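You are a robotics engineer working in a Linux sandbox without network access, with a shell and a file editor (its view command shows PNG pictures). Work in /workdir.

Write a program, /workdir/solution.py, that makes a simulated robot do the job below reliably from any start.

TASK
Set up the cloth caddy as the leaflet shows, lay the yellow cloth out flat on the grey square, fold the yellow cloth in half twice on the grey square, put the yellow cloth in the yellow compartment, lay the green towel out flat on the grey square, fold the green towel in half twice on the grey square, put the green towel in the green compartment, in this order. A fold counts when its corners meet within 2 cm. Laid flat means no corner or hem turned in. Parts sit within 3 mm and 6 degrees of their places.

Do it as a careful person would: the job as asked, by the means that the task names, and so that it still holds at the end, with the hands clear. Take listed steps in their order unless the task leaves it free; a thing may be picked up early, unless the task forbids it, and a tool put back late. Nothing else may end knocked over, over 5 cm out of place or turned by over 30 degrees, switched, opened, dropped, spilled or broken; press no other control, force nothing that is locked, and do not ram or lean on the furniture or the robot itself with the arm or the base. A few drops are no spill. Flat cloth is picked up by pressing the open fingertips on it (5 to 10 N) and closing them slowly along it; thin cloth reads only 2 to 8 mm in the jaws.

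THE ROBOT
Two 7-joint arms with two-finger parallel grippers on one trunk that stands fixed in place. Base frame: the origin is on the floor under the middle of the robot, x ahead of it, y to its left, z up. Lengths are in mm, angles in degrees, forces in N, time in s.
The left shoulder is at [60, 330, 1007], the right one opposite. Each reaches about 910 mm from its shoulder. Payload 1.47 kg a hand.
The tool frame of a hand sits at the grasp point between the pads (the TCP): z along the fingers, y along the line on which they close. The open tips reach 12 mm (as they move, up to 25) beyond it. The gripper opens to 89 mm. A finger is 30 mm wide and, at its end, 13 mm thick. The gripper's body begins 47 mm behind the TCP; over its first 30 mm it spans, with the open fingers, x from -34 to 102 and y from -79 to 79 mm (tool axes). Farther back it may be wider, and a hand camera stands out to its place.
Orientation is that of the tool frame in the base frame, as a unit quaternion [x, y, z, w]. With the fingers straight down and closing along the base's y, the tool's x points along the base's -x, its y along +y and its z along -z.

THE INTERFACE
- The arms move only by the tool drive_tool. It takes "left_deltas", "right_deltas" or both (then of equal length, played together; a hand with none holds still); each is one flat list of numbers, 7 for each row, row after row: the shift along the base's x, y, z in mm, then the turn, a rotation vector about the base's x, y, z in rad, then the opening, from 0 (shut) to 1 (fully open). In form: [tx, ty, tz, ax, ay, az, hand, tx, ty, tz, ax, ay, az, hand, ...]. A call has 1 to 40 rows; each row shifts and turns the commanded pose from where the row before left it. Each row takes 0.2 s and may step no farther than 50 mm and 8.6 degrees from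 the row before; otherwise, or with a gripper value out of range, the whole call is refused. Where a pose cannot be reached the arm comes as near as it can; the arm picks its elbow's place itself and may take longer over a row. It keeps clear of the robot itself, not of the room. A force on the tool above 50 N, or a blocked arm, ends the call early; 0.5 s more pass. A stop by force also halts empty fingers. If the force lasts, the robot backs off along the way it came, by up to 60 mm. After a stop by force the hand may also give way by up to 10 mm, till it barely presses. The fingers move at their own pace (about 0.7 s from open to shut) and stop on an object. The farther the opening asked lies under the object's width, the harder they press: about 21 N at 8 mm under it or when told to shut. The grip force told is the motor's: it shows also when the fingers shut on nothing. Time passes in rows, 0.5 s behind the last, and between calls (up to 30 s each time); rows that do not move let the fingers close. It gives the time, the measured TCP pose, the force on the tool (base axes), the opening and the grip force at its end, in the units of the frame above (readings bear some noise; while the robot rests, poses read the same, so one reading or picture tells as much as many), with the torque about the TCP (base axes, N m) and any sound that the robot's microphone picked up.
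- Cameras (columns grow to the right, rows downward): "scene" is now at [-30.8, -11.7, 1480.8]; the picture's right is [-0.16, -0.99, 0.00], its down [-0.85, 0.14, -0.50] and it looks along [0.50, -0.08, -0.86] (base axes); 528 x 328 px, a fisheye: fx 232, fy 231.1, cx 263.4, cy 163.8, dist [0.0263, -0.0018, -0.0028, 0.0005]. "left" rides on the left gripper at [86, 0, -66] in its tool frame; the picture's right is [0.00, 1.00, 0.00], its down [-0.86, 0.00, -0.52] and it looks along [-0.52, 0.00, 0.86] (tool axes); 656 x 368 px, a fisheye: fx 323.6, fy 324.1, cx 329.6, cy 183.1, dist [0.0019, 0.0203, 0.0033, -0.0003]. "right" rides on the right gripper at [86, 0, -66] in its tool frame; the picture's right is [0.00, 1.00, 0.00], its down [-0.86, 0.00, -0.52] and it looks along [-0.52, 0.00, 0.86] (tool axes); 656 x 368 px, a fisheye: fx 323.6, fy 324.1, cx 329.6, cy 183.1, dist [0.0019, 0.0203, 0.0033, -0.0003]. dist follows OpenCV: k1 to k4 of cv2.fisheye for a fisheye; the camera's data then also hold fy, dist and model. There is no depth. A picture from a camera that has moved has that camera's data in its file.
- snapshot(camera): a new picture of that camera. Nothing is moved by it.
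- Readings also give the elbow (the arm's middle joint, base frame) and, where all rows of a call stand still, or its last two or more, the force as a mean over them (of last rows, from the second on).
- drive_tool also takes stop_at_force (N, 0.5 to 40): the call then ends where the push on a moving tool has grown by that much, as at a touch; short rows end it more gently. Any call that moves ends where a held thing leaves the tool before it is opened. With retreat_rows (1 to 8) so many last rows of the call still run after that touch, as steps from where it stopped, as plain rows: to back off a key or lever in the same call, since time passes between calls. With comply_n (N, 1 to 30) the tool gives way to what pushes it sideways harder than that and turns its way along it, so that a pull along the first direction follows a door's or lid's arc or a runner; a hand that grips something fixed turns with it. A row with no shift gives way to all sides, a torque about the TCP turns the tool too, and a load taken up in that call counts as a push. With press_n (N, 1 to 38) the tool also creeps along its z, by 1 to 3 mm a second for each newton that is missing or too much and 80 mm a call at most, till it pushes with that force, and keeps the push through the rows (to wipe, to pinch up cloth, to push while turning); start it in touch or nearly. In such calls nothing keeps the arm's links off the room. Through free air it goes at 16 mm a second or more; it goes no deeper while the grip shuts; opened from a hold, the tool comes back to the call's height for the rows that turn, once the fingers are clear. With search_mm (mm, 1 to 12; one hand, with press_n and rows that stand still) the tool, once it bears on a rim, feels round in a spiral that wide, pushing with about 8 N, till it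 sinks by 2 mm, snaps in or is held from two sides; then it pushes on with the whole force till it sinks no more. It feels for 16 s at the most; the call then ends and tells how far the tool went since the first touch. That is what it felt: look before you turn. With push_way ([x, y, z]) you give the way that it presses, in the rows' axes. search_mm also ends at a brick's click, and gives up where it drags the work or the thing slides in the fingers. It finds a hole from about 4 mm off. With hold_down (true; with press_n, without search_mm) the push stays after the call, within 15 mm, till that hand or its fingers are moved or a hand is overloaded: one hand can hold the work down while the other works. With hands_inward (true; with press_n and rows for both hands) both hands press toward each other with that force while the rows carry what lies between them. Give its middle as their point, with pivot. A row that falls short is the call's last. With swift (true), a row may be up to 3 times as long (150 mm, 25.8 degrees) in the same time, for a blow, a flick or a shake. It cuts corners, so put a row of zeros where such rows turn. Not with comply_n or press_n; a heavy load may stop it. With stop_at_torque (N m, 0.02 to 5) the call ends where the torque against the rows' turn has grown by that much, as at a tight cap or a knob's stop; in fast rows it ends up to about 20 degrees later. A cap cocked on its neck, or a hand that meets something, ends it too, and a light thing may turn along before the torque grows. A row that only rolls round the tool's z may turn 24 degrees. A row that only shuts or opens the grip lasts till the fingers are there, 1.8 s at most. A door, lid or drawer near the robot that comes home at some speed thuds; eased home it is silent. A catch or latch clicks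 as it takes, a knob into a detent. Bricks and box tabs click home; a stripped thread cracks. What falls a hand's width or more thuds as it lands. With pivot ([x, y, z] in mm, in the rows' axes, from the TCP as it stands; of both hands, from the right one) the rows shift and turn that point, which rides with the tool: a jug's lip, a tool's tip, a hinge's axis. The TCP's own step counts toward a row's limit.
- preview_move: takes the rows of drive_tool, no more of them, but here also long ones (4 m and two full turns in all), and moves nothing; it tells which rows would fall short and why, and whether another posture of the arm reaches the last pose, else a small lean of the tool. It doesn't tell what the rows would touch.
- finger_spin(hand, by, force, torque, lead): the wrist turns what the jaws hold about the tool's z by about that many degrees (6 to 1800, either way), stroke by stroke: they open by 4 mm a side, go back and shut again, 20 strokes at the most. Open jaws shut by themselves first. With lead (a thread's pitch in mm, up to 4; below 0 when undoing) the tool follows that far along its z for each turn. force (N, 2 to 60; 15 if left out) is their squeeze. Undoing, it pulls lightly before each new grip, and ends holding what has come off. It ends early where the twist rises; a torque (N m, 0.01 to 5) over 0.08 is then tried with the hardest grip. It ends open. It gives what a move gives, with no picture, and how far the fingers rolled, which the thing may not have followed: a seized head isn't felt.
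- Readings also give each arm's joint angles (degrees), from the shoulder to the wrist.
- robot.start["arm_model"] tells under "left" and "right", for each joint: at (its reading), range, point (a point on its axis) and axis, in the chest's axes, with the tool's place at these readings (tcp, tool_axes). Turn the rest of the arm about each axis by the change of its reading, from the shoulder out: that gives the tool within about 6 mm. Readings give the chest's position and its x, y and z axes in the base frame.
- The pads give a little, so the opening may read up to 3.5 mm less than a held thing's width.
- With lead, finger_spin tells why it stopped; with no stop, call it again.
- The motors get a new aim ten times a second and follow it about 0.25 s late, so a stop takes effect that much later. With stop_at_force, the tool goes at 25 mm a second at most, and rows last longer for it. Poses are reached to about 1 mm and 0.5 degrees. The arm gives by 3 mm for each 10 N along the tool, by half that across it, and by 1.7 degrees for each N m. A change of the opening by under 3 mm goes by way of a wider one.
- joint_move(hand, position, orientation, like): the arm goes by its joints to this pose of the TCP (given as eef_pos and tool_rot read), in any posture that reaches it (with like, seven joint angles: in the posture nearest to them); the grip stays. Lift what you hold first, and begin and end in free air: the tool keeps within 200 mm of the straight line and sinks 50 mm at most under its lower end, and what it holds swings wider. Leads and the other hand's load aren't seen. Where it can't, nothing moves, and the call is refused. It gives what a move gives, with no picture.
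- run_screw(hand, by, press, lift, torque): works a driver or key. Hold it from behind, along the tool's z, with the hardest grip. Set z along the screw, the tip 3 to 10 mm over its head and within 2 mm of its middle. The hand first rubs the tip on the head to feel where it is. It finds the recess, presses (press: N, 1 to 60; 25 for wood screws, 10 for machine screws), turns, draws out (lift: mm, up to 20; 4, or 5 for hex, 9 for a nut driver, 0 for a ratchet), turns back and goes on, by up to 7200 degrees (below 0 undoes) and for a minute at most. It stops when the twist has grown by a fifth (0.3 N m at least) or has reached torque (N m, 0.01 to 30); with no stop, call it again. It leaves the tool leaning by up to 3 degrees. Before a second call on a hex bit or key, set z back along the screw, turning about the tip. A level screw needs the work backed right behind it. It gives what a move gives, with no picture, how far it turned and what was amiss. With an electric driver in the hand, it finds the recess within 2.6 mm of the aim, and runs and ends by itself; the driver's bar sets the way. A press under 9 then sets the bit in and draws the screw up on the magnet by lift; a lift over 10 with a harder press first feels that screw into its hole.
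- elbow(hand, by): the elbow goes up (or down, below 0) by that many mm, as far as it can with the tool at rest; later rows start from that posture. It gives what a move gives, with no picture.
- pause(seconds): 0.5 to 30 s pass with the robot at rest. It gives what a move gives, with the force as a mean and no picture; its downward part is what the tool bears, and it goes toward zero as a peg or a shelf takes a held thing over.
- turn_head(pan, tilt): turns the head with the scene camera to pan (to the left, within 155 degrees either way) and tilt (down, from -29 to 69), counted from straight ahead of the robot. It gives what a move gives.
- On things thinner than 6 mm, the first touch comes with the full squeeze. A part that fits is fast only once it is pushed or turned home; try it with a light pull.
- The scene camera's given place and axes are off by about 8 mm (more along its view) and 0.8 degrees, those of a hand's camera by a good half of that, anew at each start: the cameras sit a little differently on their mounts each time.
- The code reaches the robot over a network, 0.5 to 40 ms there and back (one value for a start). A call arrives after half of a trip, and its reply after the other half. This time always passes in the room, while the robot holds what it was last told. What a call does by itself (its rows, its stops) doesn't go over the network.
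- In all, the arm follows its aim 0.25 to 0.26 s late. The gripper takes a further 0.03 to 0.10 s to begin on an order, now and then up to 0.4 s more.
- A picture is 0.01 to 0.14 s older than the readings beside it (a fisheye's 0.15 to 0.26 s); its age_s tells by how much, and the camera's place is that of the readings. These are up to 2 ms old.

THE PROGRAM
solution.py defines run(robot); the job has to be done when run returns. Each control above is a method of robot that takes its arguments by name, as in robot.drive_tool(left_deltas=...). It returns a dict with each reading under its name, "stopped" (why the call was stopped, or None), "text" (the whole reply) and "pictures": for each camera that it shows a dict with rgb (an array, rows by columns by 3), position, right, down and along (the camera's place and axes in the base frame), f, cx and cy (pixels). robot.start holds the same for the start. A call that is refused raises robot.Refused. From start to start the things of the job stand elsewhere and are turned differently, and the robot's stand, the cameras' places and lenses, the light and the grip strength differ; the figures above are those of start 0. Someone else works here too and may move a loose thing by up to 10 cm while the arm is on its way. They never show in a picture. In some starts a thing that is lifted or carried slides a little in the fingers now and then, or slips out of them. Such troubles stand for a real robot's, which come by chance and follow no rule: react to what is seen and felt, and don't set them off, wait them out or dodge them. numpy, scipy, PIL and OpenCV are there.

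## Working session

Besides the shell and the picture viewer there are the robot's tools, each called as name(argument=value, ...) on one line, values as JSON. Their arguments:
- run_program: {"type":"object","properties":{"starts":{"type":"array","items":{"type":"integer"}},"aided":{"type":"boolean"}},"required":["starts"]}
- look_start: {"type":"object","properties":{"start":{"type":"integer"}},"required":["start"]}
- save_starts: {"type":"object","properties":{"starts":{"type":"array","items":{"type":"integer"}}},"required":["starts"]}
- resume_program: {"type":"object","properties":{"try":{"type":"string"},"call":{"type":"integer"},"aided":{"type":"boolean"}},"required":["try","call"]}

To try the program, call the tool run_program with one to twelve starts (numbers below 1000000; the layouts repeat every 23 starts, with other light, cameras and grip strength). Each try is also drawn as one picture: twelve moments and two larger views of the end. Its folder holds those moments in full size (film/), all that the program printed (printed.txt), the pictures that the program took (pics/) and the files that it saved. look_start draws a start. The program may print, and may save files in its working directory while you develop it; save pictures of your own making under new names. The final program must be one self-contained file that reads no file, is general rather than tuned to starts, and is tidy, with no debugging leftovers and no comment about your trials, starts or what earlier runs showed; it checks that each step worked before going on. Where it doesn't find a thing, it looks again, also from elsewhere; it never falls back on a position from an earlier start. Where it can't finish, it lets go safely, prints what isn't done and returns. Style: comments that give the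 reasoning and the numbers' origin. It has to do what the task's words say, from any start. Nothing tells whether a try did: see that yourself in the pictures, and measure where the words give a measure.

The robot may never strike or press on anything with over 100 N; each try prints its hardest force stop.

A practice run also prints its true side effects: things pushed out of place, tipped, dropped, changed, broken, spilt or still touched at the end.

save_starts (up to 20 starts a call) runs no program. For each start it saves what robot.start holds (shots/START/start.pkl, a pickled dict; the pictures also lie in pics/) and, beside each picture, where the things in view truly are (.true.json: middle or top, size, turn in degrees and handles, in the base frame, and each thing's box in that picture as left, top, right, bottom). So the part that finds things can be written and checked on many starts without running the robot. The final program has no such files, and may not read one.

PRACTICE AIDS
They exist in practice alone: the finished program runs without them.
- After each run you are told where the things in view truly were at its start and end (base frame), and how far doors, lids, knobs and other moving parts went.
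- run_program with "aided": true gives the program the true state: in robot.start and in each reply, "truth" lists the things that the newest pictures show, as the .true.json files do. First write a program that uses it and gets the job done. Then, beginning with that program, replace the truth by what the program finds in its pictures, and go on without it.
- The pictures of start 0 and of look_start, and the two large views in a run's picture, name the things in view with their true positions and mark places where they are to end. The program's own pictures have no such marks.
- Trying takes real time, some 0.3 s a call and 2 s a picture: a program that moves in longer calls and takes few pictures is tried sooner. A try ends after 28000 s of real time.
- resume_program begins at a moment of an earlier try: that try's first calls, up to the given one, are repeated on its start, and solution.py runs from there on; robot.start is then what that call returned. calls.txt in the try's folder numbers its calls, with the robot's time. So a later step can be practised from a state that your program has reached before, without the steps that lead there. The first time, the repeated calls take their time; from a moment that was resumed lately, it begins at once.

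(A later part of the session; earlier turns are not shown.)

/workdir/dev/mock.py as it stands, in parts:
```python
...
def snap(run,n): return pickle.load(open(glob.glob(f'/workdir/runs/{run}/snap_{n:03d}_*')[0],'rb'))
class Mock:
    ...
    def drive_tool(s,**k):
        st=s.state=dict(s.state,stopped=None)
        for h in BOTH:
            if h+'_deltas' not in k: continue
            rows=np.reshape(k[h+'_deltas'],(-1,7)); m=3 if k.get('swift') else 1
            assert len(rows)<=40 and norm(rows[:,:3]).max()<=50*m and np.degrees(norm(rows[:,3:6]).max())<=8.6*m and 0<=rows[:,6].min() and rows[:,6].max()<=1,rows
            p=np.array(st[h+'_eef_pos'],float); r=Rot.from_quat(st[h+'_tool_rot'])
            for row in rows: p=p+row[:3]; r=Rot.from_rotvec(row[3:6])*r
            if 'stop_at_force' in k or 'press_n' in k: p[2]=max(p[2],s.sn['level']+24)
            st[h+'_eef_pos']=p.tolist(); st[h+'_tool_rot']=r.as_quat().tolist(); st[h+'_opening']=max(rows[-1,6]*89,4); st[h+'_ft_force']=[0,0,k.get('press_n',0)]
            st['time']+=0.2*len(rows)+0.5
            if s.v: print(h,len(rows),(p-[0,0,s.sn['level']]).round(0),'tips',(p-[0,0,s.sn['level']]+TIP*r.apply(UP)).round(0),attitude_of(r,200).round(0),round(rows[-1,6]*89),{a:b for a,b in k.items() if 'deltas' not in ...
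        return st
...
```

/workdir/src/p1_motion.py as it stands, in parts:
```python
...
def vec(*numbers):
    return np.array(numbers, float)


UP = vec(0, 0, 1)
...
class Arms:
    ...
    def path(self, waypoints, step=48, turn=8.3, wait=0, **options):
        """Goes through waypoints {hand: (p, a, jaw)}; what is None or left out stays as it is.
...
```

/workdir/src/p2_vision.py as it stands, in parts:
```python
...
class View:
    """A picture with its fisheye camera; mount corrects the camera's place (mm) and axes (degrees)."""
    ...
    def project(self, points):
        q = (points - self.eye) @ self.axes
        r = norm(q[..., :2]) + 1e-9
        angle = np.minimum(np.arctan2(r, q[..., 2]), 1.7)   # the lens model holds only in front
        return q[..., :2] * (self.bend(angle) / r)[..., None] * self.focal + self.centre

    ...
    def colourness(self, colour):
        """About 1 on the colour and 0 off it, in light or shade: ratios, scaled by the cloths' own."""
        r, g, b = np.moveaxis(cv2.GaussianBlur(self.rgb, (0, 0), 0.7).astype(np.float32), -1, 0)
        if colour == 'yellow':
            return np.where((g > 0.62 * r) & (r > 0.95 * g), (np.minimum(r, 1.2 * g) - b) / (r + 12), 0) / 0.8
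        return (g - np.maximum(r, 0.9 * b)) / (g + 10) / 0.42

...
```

View /workdir/start0/pics/000_scene.png

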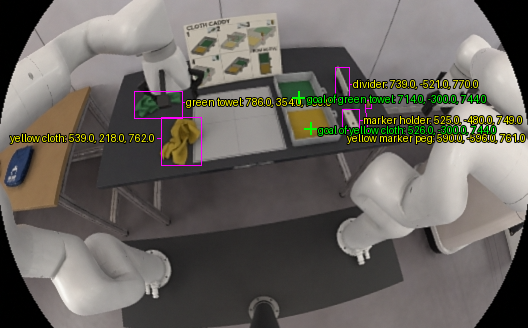

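```bash
cd /workdir; cat > dev/t22.py <<'E'
import pickle,glob,cv2,numpy as np
ims=[]
for run,ns in (('031_start115',range(79,85)),('031_start116',range(60,66)),('031_start121',range(59,65))):
    for n in ns:
        f=glob.glob(f'/workdir/runs/{run}/snap_{n:03d}_*')
        if not f: ims.append(np.zeros((184,328,3),np.uint8)); continue
        s=pickle.load(open(f[0],'rb')); im=cv2.resize(np.array(s['pic']['rgb'])[...,::-1],(328,184))
        cv2.putText(im,f"{run[-3:]}:{f[0].split('snap_')[1][:-4]} t{s['last']['time']:.0f}",(3,14),0,0.45,(0,0,255),1); ims.append(im)
cv2.imwrite('/workdir/dev/m.png',np.vstack([np.hstack(ims[i:i+6]) for i in range(0,len(ims),6)]))
E
python3 dev/t22.py; for k in 115 116 121; do echo == $k; grep -n -B6 -A8 -m1 -E 'look 0(79|8[0-9]|6[0-5])' runs/031_start$k/log.txt >/dev/null; tail -12 runs/031_start$k/log.txt | cut -c1-200; done; sed -n 262,279p src/p4_cloth.py
```

```text
== 115
look 073_x t 614.5 cover 0.58 centre [574.4, 31.2] sides [310.4, 117.0, 341.9, 13.7] fill 2.14 seams 1447 oblong [342.2, 190.4, 102.4]
  pinch left 54.0 z [30.4] [43.0] f [6.5] open [7.2] [6.9]
  pinch right 54.0 z [28.9] [39.6] f [7.5] open [5.8] [5.0]
  low 243.93
  way -1 stretched 228.2 6.5 4.8
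look 077_s t 667.0 cover 0.61 centre [511.3, 22.1] sides [277.3, 172.8, 292.8, 94.7] fill 1.32 seams 117 oblong [350.4, 178.7, 98.4]
  pinch left 54.0 z [29.0] [42.5] f [5.1] open [4.9] [4.2]
  pinch right 54.0 z [28.9] [40.4] f [6.7] open [4.7] [4.7]
  low 222.58
  way 1 stretched 209.71 5.7 4.4
FAILED the green cloth was not found on the table
END 744.9
== 116
   SHORT 514 left [159.8, 323.5, 33.4] [229.5, 0.0, 0.0] [133.9, 306.8, 307.7] 56.56 [79.5, -101.4, 13.8, 157.1, -17.0, 117.6, 69.1]
   SHORT 515 left [159.8, 323.5, 14.4] [229.5, 0.0, 0.0] [133.9, 306.8, 307.7] 56.56 [79.5, -101.4, 13.8, 157.1, -17.0, 117.6, 69.1]
   STOP 516 stopped in row 3 (left hand): the arm was blocked (arm near the robot's body); the commanded pose is now the measured one
  pinch left 54.0 z [306.3] [322.3] f [-0.8] open [21.9] [13.9]
   SHORT 518 left [159.8, 323.5, 114.4] [229.5, 0.0, 0.0] [135.7, 307.8, 312.2] 53.67 [82.0, -99.8, 11.7, 155.7, -18.0, 118.5, 74.0]
   SHORT 520 left [159.8, 323.5, 33.4] [229.5, 0.0, 0.0] [135.7, 307.7, 311.1] 53.67 [82.0, -100.0, 11.7, 155.9, -18.0, 118.5, 74.0]
   SHORT 521 left [159.8, 323.5, 14.4] [229.5, 0.0, 0.0] [135.7, 307.7, 311.2] 53.67 [82.0, -100.0, 11.7, 155.9, -18.0, 118.5, 74.0]
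  pinch left 59.0 z [301.1] [318.5] f [0.3] open [13.8] [13.8]
   SHORT 542 left [66.4, 250.9, 310.6] [180.0, 29.0, -0.0] [136.8, 302.0, 311.0] 0.23 [16.0, -113.7, 8.7, 158.8, 1.0, 106.9, 15.3]
look 154_d t 917.6 cover 0.52 centre [96.6, 222.1] sides [68.8, 274.8, 167.7, 220.5] fill 1.4 seams 1500 oblong [284.0, 184.8, 38.3]
FAILED the green cloth could not be laid flat
END 917.6
== 121
look 072fold1 t 545.5 cover 0.56 centre [96.1, -1088.0] sides [281.0, 223.2, 281.9, 52.2] fill 1.18 seams 2197 oblong [292.5, 231.0, 75.1]
  neat 2 [8.5, 84.5] 0.63 53
  pinch right 54.0 z [-65.6] [-49.3] f [-0.6] open [3.6] [3.6]
   STOP 320 stopped in row 19 (right hand): the force on the tool passed its limit at 55 N (the readings are from after the stop); the commanded pose is now the measured one
   untwist right [-34.1, -17.6, 61.3, 121.4, 2.3, 41.5, 28.4] [-8.3, -9.8, 38.9, 121.1, -12.5, 42.3, 39.1]
   untwist right [0.2, -8.1, -71.0, 112.0, 22.5, 62.6, -80.4] [12.2, -19.7, -77.5, 112.9, 8.5, 59.6, -70.2]
   untwist right [31.4, -23.0, -99.6, 101.8, 4.9, 64.3, -72.7] [-148.8, 21.6, 79.9, 102.3, 6.6, 64.1, -74.1]
   untwist right [-127.8, 41.7, 60.4, 69.4, -7.1, 79.7, -76.3] [-127.7, 41.8, 60.3, 69.1, -7.1, 79.9, -76.3]
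   SHORT 348 right [66.0, -1006.8, 307.4] [180.0, 33.7, -0.0] [81.5, -995.0, 307.9] 0.84 [-109.2, 61.9, 51.4, 21.3, -11.5, 102.8, -84.3]
   untwist right [-109.2, 61.9, 51.4, 21.3, -11.5, 102.8, -84.3] [-111.9, 60.1, 52.8, 26.9, -11.5, 100.3, -83.7]
FAILED the green cloth was not found on the table
END 610.8
        inward, choices = bearing(corner.inward), []
        for angle in range(-45, 46, 15):
            p = corner.tip + sum(heading(inward + k) * max(16, 3 + (jaw / 2 + 6) * abs(np.sin(np.radians(angle - k)))) for k in (-45, 45))
            if not corner.angle:
                p = corner.tip + 36 * corner.inward
            out = azimuth(hand, p) + wrap(inward + angle - azimuth(hand, p), 180)
            lean = lean_to_reach(hand, p, out)      # only along the ridge, or one finger would not touch
            for flip in (0, 180):
                wound = wrap(inward + angle + flip - azimuth(hand, p) - 180)
                now, later = abs(wound), abs(wound + twist)
                cost = abs(angle - ridge) / 15 + lean / 5 + max(now, later) / 200 + max(0, now - 150) / 3 + max(0, later - 150) / 8
                choices.append((cost, p, attitude(azimuth(hand, p) + 180 + np.clip(wound, -168, 168), min(lean, 32), out)))
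        return min(choices, key=lambda choice: choice[0])[1:]

    def hover(self, p, a, jaw):
        return (*tips_at(at(p, 90), a), jaw)

    def seen_again(self, hand, corner, within):
```

View /workdir/dev/m.png

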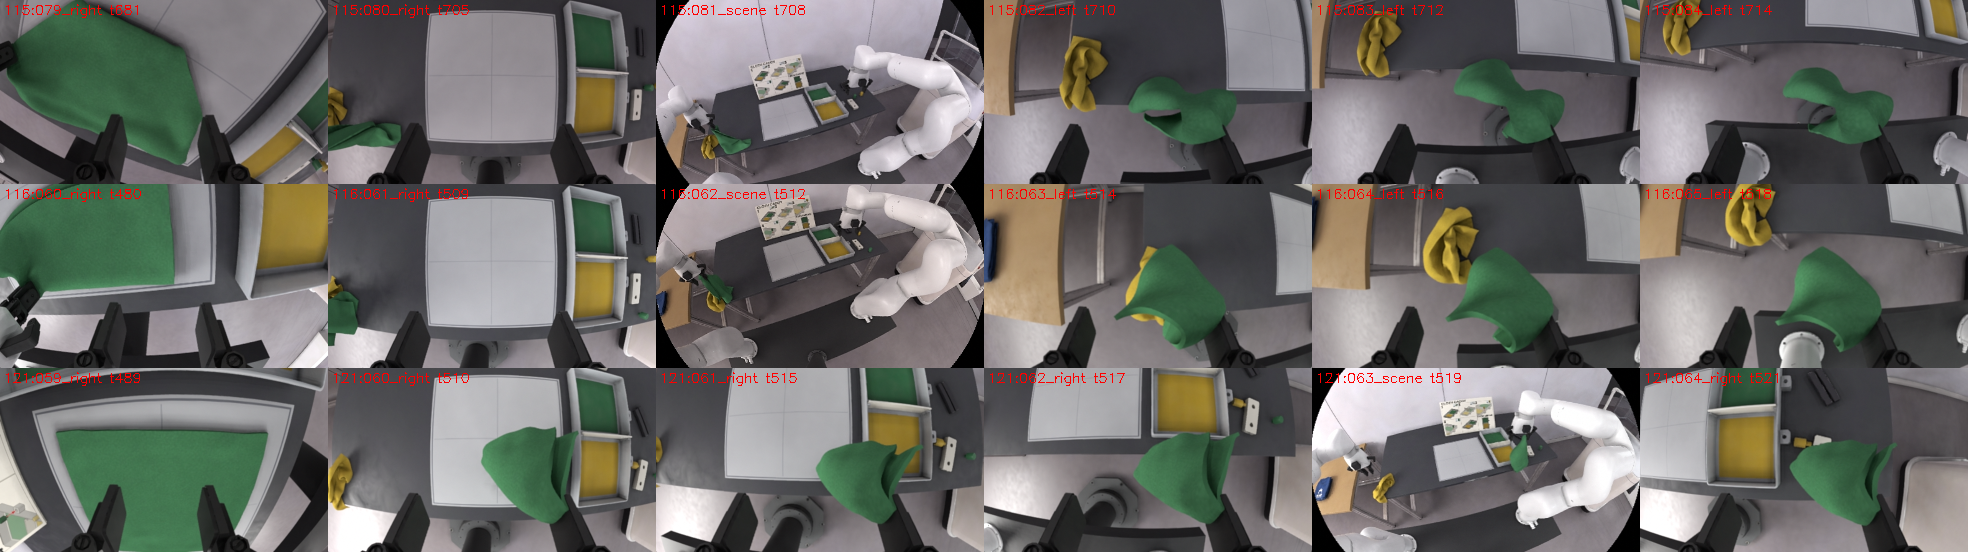

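```bash
cd /workdir; cat > dev/t23.py <<'E'
import sys; sys.path.insert(0,'/workdir/dev')
from mock import *
ims=[]
for run,n in (('031_start115',82),('031_start115',84),('031_start116',63),('031_start116',65),('031_start121',60),('031_start121',64),('031_start121',59),('031_start115',79),('031_start116',60),('031_start115',80)):
    s=snap(run,n); hand='left' if 'left' in glob.glob(f'/workdir/runs/{run}/snap_{n:03d}_*')[0] else 'right'
    v=View(s['pic'],s['level'],s['mount']); r=Rot.from_quat(s['last'][hand+'_tool_rot']); p=np.array(s['last'][hand+'_eef_pos'])-s['level']*UP
    im=np.array(v.rgb)[...,::-1].copy(); o=s['last'][hand+'_opening']
    for sg in (1,-1):
        for q in ((15,o/2,12),(-15,o/2,12),(15,o/2+13,12),(15,o/2,-10),(0,o/2,0)):
            px=v.project(p+r.apply(vec(q[0],sg*q[1],q[2]))); cv2.circle(im,tuple(int(x) for x in px),2,(0,0,255),-1)
    im=im[168:,80:580].copy(); cv2.putText(im,f'{run[-3:]}:{n} {o}',(3,14),0,0.5,(0,0,255),1); ims.append(im)
while len(ims)%4: ims.append(ims[0]*0)
cv2.imwrite('/workdir/dev/m.png',np.vstack([np.hstack(ims[i:i+4]) for i in range(0,len(ims),4)]))
E
python3 dev/t23.py
```

```text
(no output)
```

View /workdir/dev/m.png

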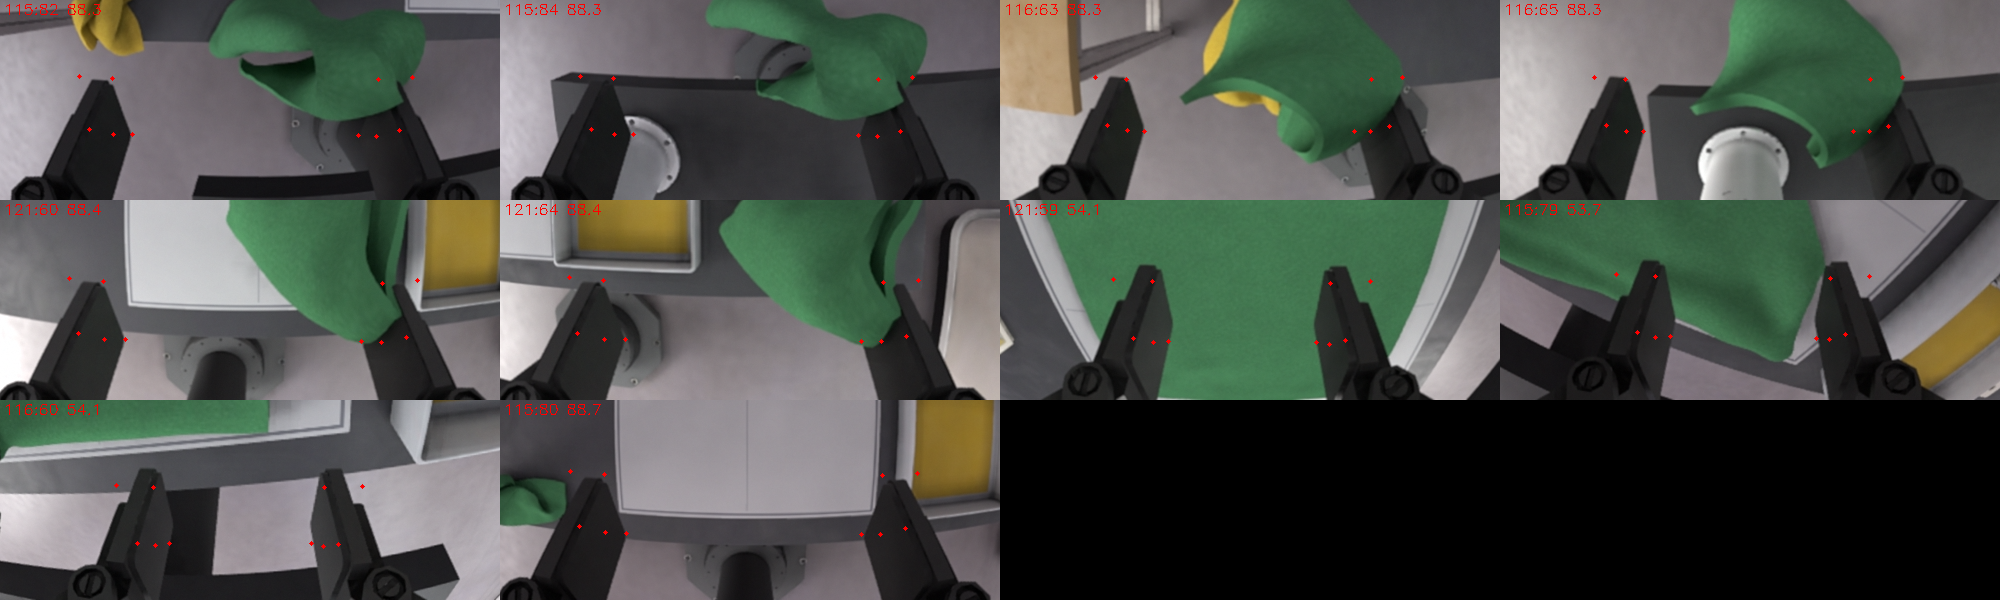

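```bash
cd /workdir; cat > dev/t24.py <<'E'
import sys; sys.path.insert(0,'/workdir/dev')
from mock import *
import collections
res=collections.defaultdict(list)
for f in sorted(glob.glob('/workdir/runs/03[01]_start*/snap_*_[lr]*.pkl')):
    s=pickle.load(open(f,'rb')); hand='left' if 'left' in f else 'right'; o=s['last'][hand+'_opening']
    if o<85 or not s['mount'].any(): continue
    v=View(s['pic'],s['level'],s['mount']); r=Rot.from_quat(s['last'][hand+'_tool_rot']); p=np.array(s['last'][hand+'_eef_pos'])-s['level']*UP
    out=[]
    for col in ('green','yellow'):
        c=v.colourness(col); m=0
        for sg in (1,-1):
            q=np.array([(x,sg*o/2,z) for x in range(-2,11,2) for z in range(1,9)]); px=v.project(p+r.apply(q)).astype(int)
            m=max(m,(c[px[:,1],px[:,0]]>0.5).mean())
        out.append(m)
    res[f.split('/')[3]].append((int(f.split('snap_')[1][:3]),*out))
for k,v in res.items():
    print(k,len(v),[(n,round(g,2),round(y,2)) for n,g,y in v if max(g,y)>0.02][:12])
E
python3 dev/t24.py
```

```text
030_start100 37 []
030_start101 35 []
030_start102 51 []
030_start103 53 []
030_start104 53 [(101, np.float64(0.11), 0)]
030_start105 49 [(43, 0, np.float64(0.07)), (93, np.float64(0.05), 0)]
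030_start106 32 []
030_start107 32 []
030_start108 42 []
030_start109 40 []
030_start110 45 [(60, 0, np.float64(0.11)), (61, 0, np.float64(0.05))]
030_start111 46 []
031_start112 50 []
031_start113 38 []
031_start114 47 [(35, np.float64(0.04), 0), (67, 0, np.float64(0.05)), (77, 0, np.float64(0.04)), (88, np.float64(0.25), 0)]
031_start115 45 [(39, np.float64(0.16), 0), (44, np.float64(0.2), 0), (82, np.float64(0.32), 0), (83, np.float64(0.36), 0), (84, np.float64(0.34), 0), (86, np.float64(0.34), 0), (87, np.float64(0.29), 0), (90, np.float64(0.36), 0), (91, np.float64(0.36), 0), (92, np.float64(0.36), 0), (94, np.float64(0.36), 0), (95, np.float64(0.36), 0)]
031_start116 90 [(63, np.float64(1.0), 0), (64, np.float64(1.0), 0), (65, np.float64(1.0), 0), (67, np.float64(1.0), 0), (68, np.float64(1.0), 0), (69, np.float64(1.0), 0), (73, np.float64(0.55), 0), (74, np.float64(0.57), 0), (75, np.float64(0.66), 0), (77, np.float64(0.61), 0), (78, np.float64(0.77), 0), (79, np.float64(0.82), 0)]
031_start117 44 [(34, np.float64(0.05), 0), (39, np.float64(0.12), 0), (97, np.float64(0.2), 0)]
031_start118 43 []
031_start119 41 []
031_start120 43 []
031_start121 40 [(60, np.float64(0.93), 0), (61, np.float64(0.98), 0), (62, np.float64(0.98), 0), (64, np.float64(1.0), 0), (65, np.float64(1.0), 0), (66, np.float64(1.0), 0), (70, np.float64(1.0), 0), (71, np.float64(0.98), 0), (72, np.float64(0.98), 0), (74, np.float64(0.93), 0), (75, np.float64(0.91), 0), (76, np.float64(0.91), 0)]
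031_start122 36 [(38, 0, np.float64(0.14)), (70, 0, np.float64(0.34))]
031_start123 38 []
```

```bash
cd /workdir; cat > dev/t24.py <<'E'
import sys; sys.path.insert(0,'/workdir/dev')
from mock import *
regs={'a':[(x,z) for x in range(-2,11,2) for z in range(1,9)],'b':[(x,z) for x in range(6,14,2) for z in range(3,9)],'c':[(x,z) for x in range(8,14,2) for z in range(4,9)],'d':[(x,z) for x in range(4,13,2) for z in range(3,8)],'e':[(x,z) for x in range(6,13,2) for z in range(5,10)]}
pos={k:[] for k in regs}; neg={k:[] for k in regs}
for f in sorted(glob.glob('/workdir/runs/0[23][0189]_start*/snap_*_[lr]*.pkl')):
    s=pickle.load(open(f,'rb')); hand='left' if 'left' in f else 'right'; o=s['last'][hand+'_opening']
    if o<85 or not s['mount'].any(): continue
    v=View(s['pic'],s['level'],s['mount']); r=Rot.from_quat(s['last'][hand+'_tool_rot']); p=np.array(s['last'][hand+'_eef_pos'])-s['level']*UP
    if p[2]<150: continue
    run=f.split('/')[3]; n=int(f.split('snap_')[1][:3]); sn={'031_start115':(82,'left'),'031_start116':(63,'left'),'031_start121':(60,'right')}.get(run,(999,''))
    c=np.maximum(v.colourness('green'),v.colourness('yellow'))
    for k,reg in regs.items():
        m=0
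        for sg in (1,-1):
            q=np.array([(x,sg*o/2,z) for x,z in reg]); px=v.project(p+r.apply(q)).astype(int)
            m=max(m,(c[px[:,1],px[:,0]]>0.5).mean())
        (pos if n>=sn[0] and hand==sn[1] else neg)[k].append((round(float(m),2),run,n))
for k in regs: print(k,len(pos[k]),len(neg[k]),sorted(pos[k])[:3],sorted(neg[k])[-4:])
E
python3 dev/t24.py
```

```text
a 85 1738 [(0.29, '031_start115', 87), (0.32, '031_start115', 82), (0.34, '031_start115', 84)] [(0.11, '020_start48', 29), (0.11, '020_start51', 75), (0.12, '020_start43', 23), (0.25, '031_start114', 88)]
b 85 1738 [(0.54, '031_start121', 85), (0.83, '031_start115', 87), (0.83, '031_start121', 86)] [(0.17, '020_start43', 23), (0.17, '028_start51', 66), (0.17, '031_start114', 67), (0.33, '031_start114', 88)]
c 85 1738 [(0.67, '031_start121', 85), (1.0, '031_start115', 82), (1.0, '031_start115', 83)] [(0.2, '031_start114', 67), (0.2, '031_start114', 77), (0.27, '028_start51', 66), (0.4, '031_start114', 88)]
d 85 1738 [(0.44, '031_start121', 85), (0.68, '031_start115', 87), (0.72, '031_start115', 82)] [(0.0, '031_start123', 85), (0.0, '031_start123', 90), (0.08, '028_start51', 66), (0.2, '031_start114', 88)]
e 85 1738 [(0.85, '031_start121', 85), (0.95, '031_start115', 87), (1.0, '031_start115', 82)] [(0.35, '031_start114', 77), (0.4, '020_start43', 23), (0.4, '031_start114', 67), (0.6, '031_start114', 88)]
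```

```bash
cd /workdir; cat dev/sc.py | head -30; python3 dev/sc.py 030 | head -70; for k in 112 116 119 120 122 116 118; do grep -h -e '  scoop' -e TRIAL -e 'STEP' runs/031_start$k/log.txt | tr '\n' ' ' | cut -c1-600; echo; done
```

```text
import sys,glob,re
for r in sys.argv[1:]:
  for d in sorted(glob.glob(f'/workdir/runs/{r}_*')):
    col=None; out=''
    for l in open(d+'/log.txt'):
        w=l.split()
        if l.startswith('FLAT'): out+=f'\n{d.split("/")[-1]} {w[1][0]}:'
        elif l.startswith('   bears'): out+=f' b{w[1]}:{w[3]}'
        elif l.startswith('  scoop'): out+=' S'+' '.join(x for x in w[1:] if x!='open')
        elif l.startswith('  over'): out+=' o'+w[1]
        elif l.startswith('  neat 4') and not out.endswith('>'): out+=' <'+' '.join(w[2:])+'>'
    print(out,end='')

030_start100 y: b3.2:0.09 S47 7.8 6.3 o6.0 <[-1.4, -5.3] 0.96 0> b3.8:-0.7 b2.89:-0.38 S47 9.3 8.8
030_start100 g: b7.6:-0.2 S47 11.4 10.4 o10.4 <[1.7, -5.2] 0.94 228>
030_start100 g: b7.6:-0.12 S47 12.2 10.5 o8.2 <[5.6, -5.8] 0.93 0> b13.6:-0.33 S47 12.0 9.7
030_start101 y: b3.2:-0.05 S47 6.8 5.8 o5.1 <[-1.2, -2.8] 0.96 0> b3.8:-0.56 b3.08:-0.59 b2.31:-0.34 S47 8.5 8.1
030_start101 g: b7.6:-0.13 S47 13.3 12.8 o12.8 <[1.2, -9.6] 0.96 0> b13.6:0.23 S47 14.9 11.7
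030_start102 y: b3.2:-0.18 S47 7.6 6.3 o5.7 <[0.0, -1.6] 0.96 0> b3.8:-0.7 b2.89:-0.29 S47 8.9 8.4
030_start102 g: b7.6:-0.1 S47 9.9 8.4 o7.1 <[1.7, -2.9] 0.95 74>
030_start103 y: b3.2:0.01 S47 7.9 5.3 o4.8 <[-3.3, -4.3] 0.97 0> b3.8:-0.56 b3.08:-0.45 S47 10.2 8.8
030_start104 y: b3.2:-0.08 S47 7.3 6.9 o6.2 <[-3.8, -4.5] 0.98 0> b3.8:-0.49 S47 8.6 8.5
030_start104 g: b7.6:0.01 S47 9.3 7.4 b7.6:0.02 S53 9.8 7.6
030_start104 g: b7.6:-0.18 S47 8.4 7.1 b7.6:-0.02 S53 10.9 7.6
030_start104 g: b7.6:-0.13 S47 8.6 7.9 b7.6:0.08 S53 12.5 8.3 o7.3 <[-0.5, -8.3] 0.95 111>
030_start105 y: b3.2:0.05 S47 8.6 8.0 o5.5 <[-0.7, -4.2] 0.96 0> b3.8:-0.58 b3.04:-0.53 b2.36:-0.27 S47 8.7 8.7
030_start105 g: b7.6:-0.06 S47 8.8 7.0 b7.6:0.06 S53 10.0 7.6
030_start105 g: b7.6:-0.22 S47 7.6 5.7 b7.6:-0.09 S53 10.7 8.3 o7.6 <[5.0, -6.7] 0.94 53>
030_start106 y: b3.2:0.06 S47 7.2 6.6 o5.8 <[4.8, -2.3] 0.97 0> b3.8:-0.56 b3.07:-0.45 S47 9.9 8.5
030_start106 g: b7.6:-0.05 S47 11.7 11.6 o12.7 <[2.0, -8.5] 0.96 0> b13.6:-0.26 S47 13.3 12.0
030_start107 y: b3.2:-0.23 S47 7.4 7.4 o6.4 <[-3.2, -4.3] 0.98 0> b3.8:-0.6 b3.02:-0.59 b2.25:0.02 S47 10.7 8.5
030_start107 g: b7.6:-0.09 S47 10.7 10.0 o8.9 <[0.4, -7.0] 0.95 0> b13.6:0.33 S47 14.3 9.6
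030_start108 y: b3.2:-0.09 S47 5.1 2.8 b3.2:0.19 S53 9.9 3.5
030_start109 y: b3.2:-0.13 S47 7.8 3.1
030_start109 y: b3.2:-0.03 S47 5.8 3.9 b3.2:-0.11 S53 3.3 3.3
030_start109 y: b3.2:-0.07 S47 7.4 6.6 o6.2 <[-0.7, -1.0] 0.95 27> b3.8:-0.77 b2.8:-0.5 b2.15:0.11 S47 7.9 3.5 <[-0.3, -2.9] 0.94 28> b3.8:-0.65 b2.96:-0.52 b2.28:-0.11 S53 12.9 6.2
030_start109 g: b7.6:-0.14 S47 9.6 8.5 o7.0 <[-1.0, -2.1] 0.94 1> b13.6:-0.36 S47 14.0 13.1
030_start110 y: b3.2:-0.07 S47 5.6 2.7
030_start110 y: b3.2:0.14 S47 7.1 5.9 o5.2 <[-0.6, -1.9] 0.95 76>
030_start111 y: b3.2:-0.04 S47 6.9 6.2 o5.3 <[-0.8, -3.7] 0.97 44>
030_start111 y: b3.2:-0.01 S47 7.9 7.3 o6.2 <[-0.6, -3.7] 0.96 0> b3.8:-0.56 b3.07:-0.49 S47 8.8 8.8  scoop 46 open 10.3 9.5 STEP green 2 True 408.4 TRIAL near 50 20 table 046fold2   scoop 50 open 15.6 12.1   scoop 46 open 11.8 11.7 STEP green 2 True 635.5 TRIAL tip 50 15 table 071fold2   scoop 50 open 10.9 9.9 TRIAL edge 66 24 table 076after   scoop 66 open 26.8 11.8 

  scoop 46 open 11.2 10.6 STEP green 2 True 266.9 TRIAL edge 66 24 table 034fold2   scoop 66 open 37.1 13.8 TRIAL edge 47 28 table 039after   scoop 47 open 30.9 10.4 

  scoop 46 open 12.6 12.0 STEP green 2 True 262.8   scoop 46 open 12.8 12.5 STEP green 2 True 748.8 TRIAL edge 47 28 table 083fold2   scoop 47 open 22.3 12.5 TRIAL tip 66 20 real 088after   scoop 66 open 11.8 11.3 

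  scoop 46 open 10.5 9.9 STEP green 2 True 266.9 TRIAL tip 50 15 table 035fold2   scoop 50 open 11.3 10.6   scoop 46 open 11.5 10.1 STEP green 2 True 800.6 TRIAL tip 66 20 real 090fold2   scoop 66 open 11.6 10.5 

  scoop 47 open 7.2 6.9 STEP yellow 2 True 328.9 TRIAL tip 47 15 table 037fold2   scoop 47 open 7.2 4.7 TRIAL tip 60 15 table 042after   scoop 60 open 5.3 4.3 TRIAL tip 60 15 real 047after   scoop 60 open 4.5 3.9   scoop 47 open 12.4 12.1 STEP yellow 2 True 614.2 

  scoop 46 open 11.2 10.6 STEP green 2 True 266.9 TRIAL edge 66 24 table 034fold2   scoop 66 open 37.1 13.8 TRIAL edge 47 28 table 039after   scoop 47 open 30.9 10.4 

  scoop 47 open 6.5 6.5 STEP yellow 2 True 327.3 TRIAL tip 47 15 table 038fold2   scoop 47 open 5.1 3.9   scoop 47 open 12.4 12.4 STEP yellow 2 True 659.1 
```

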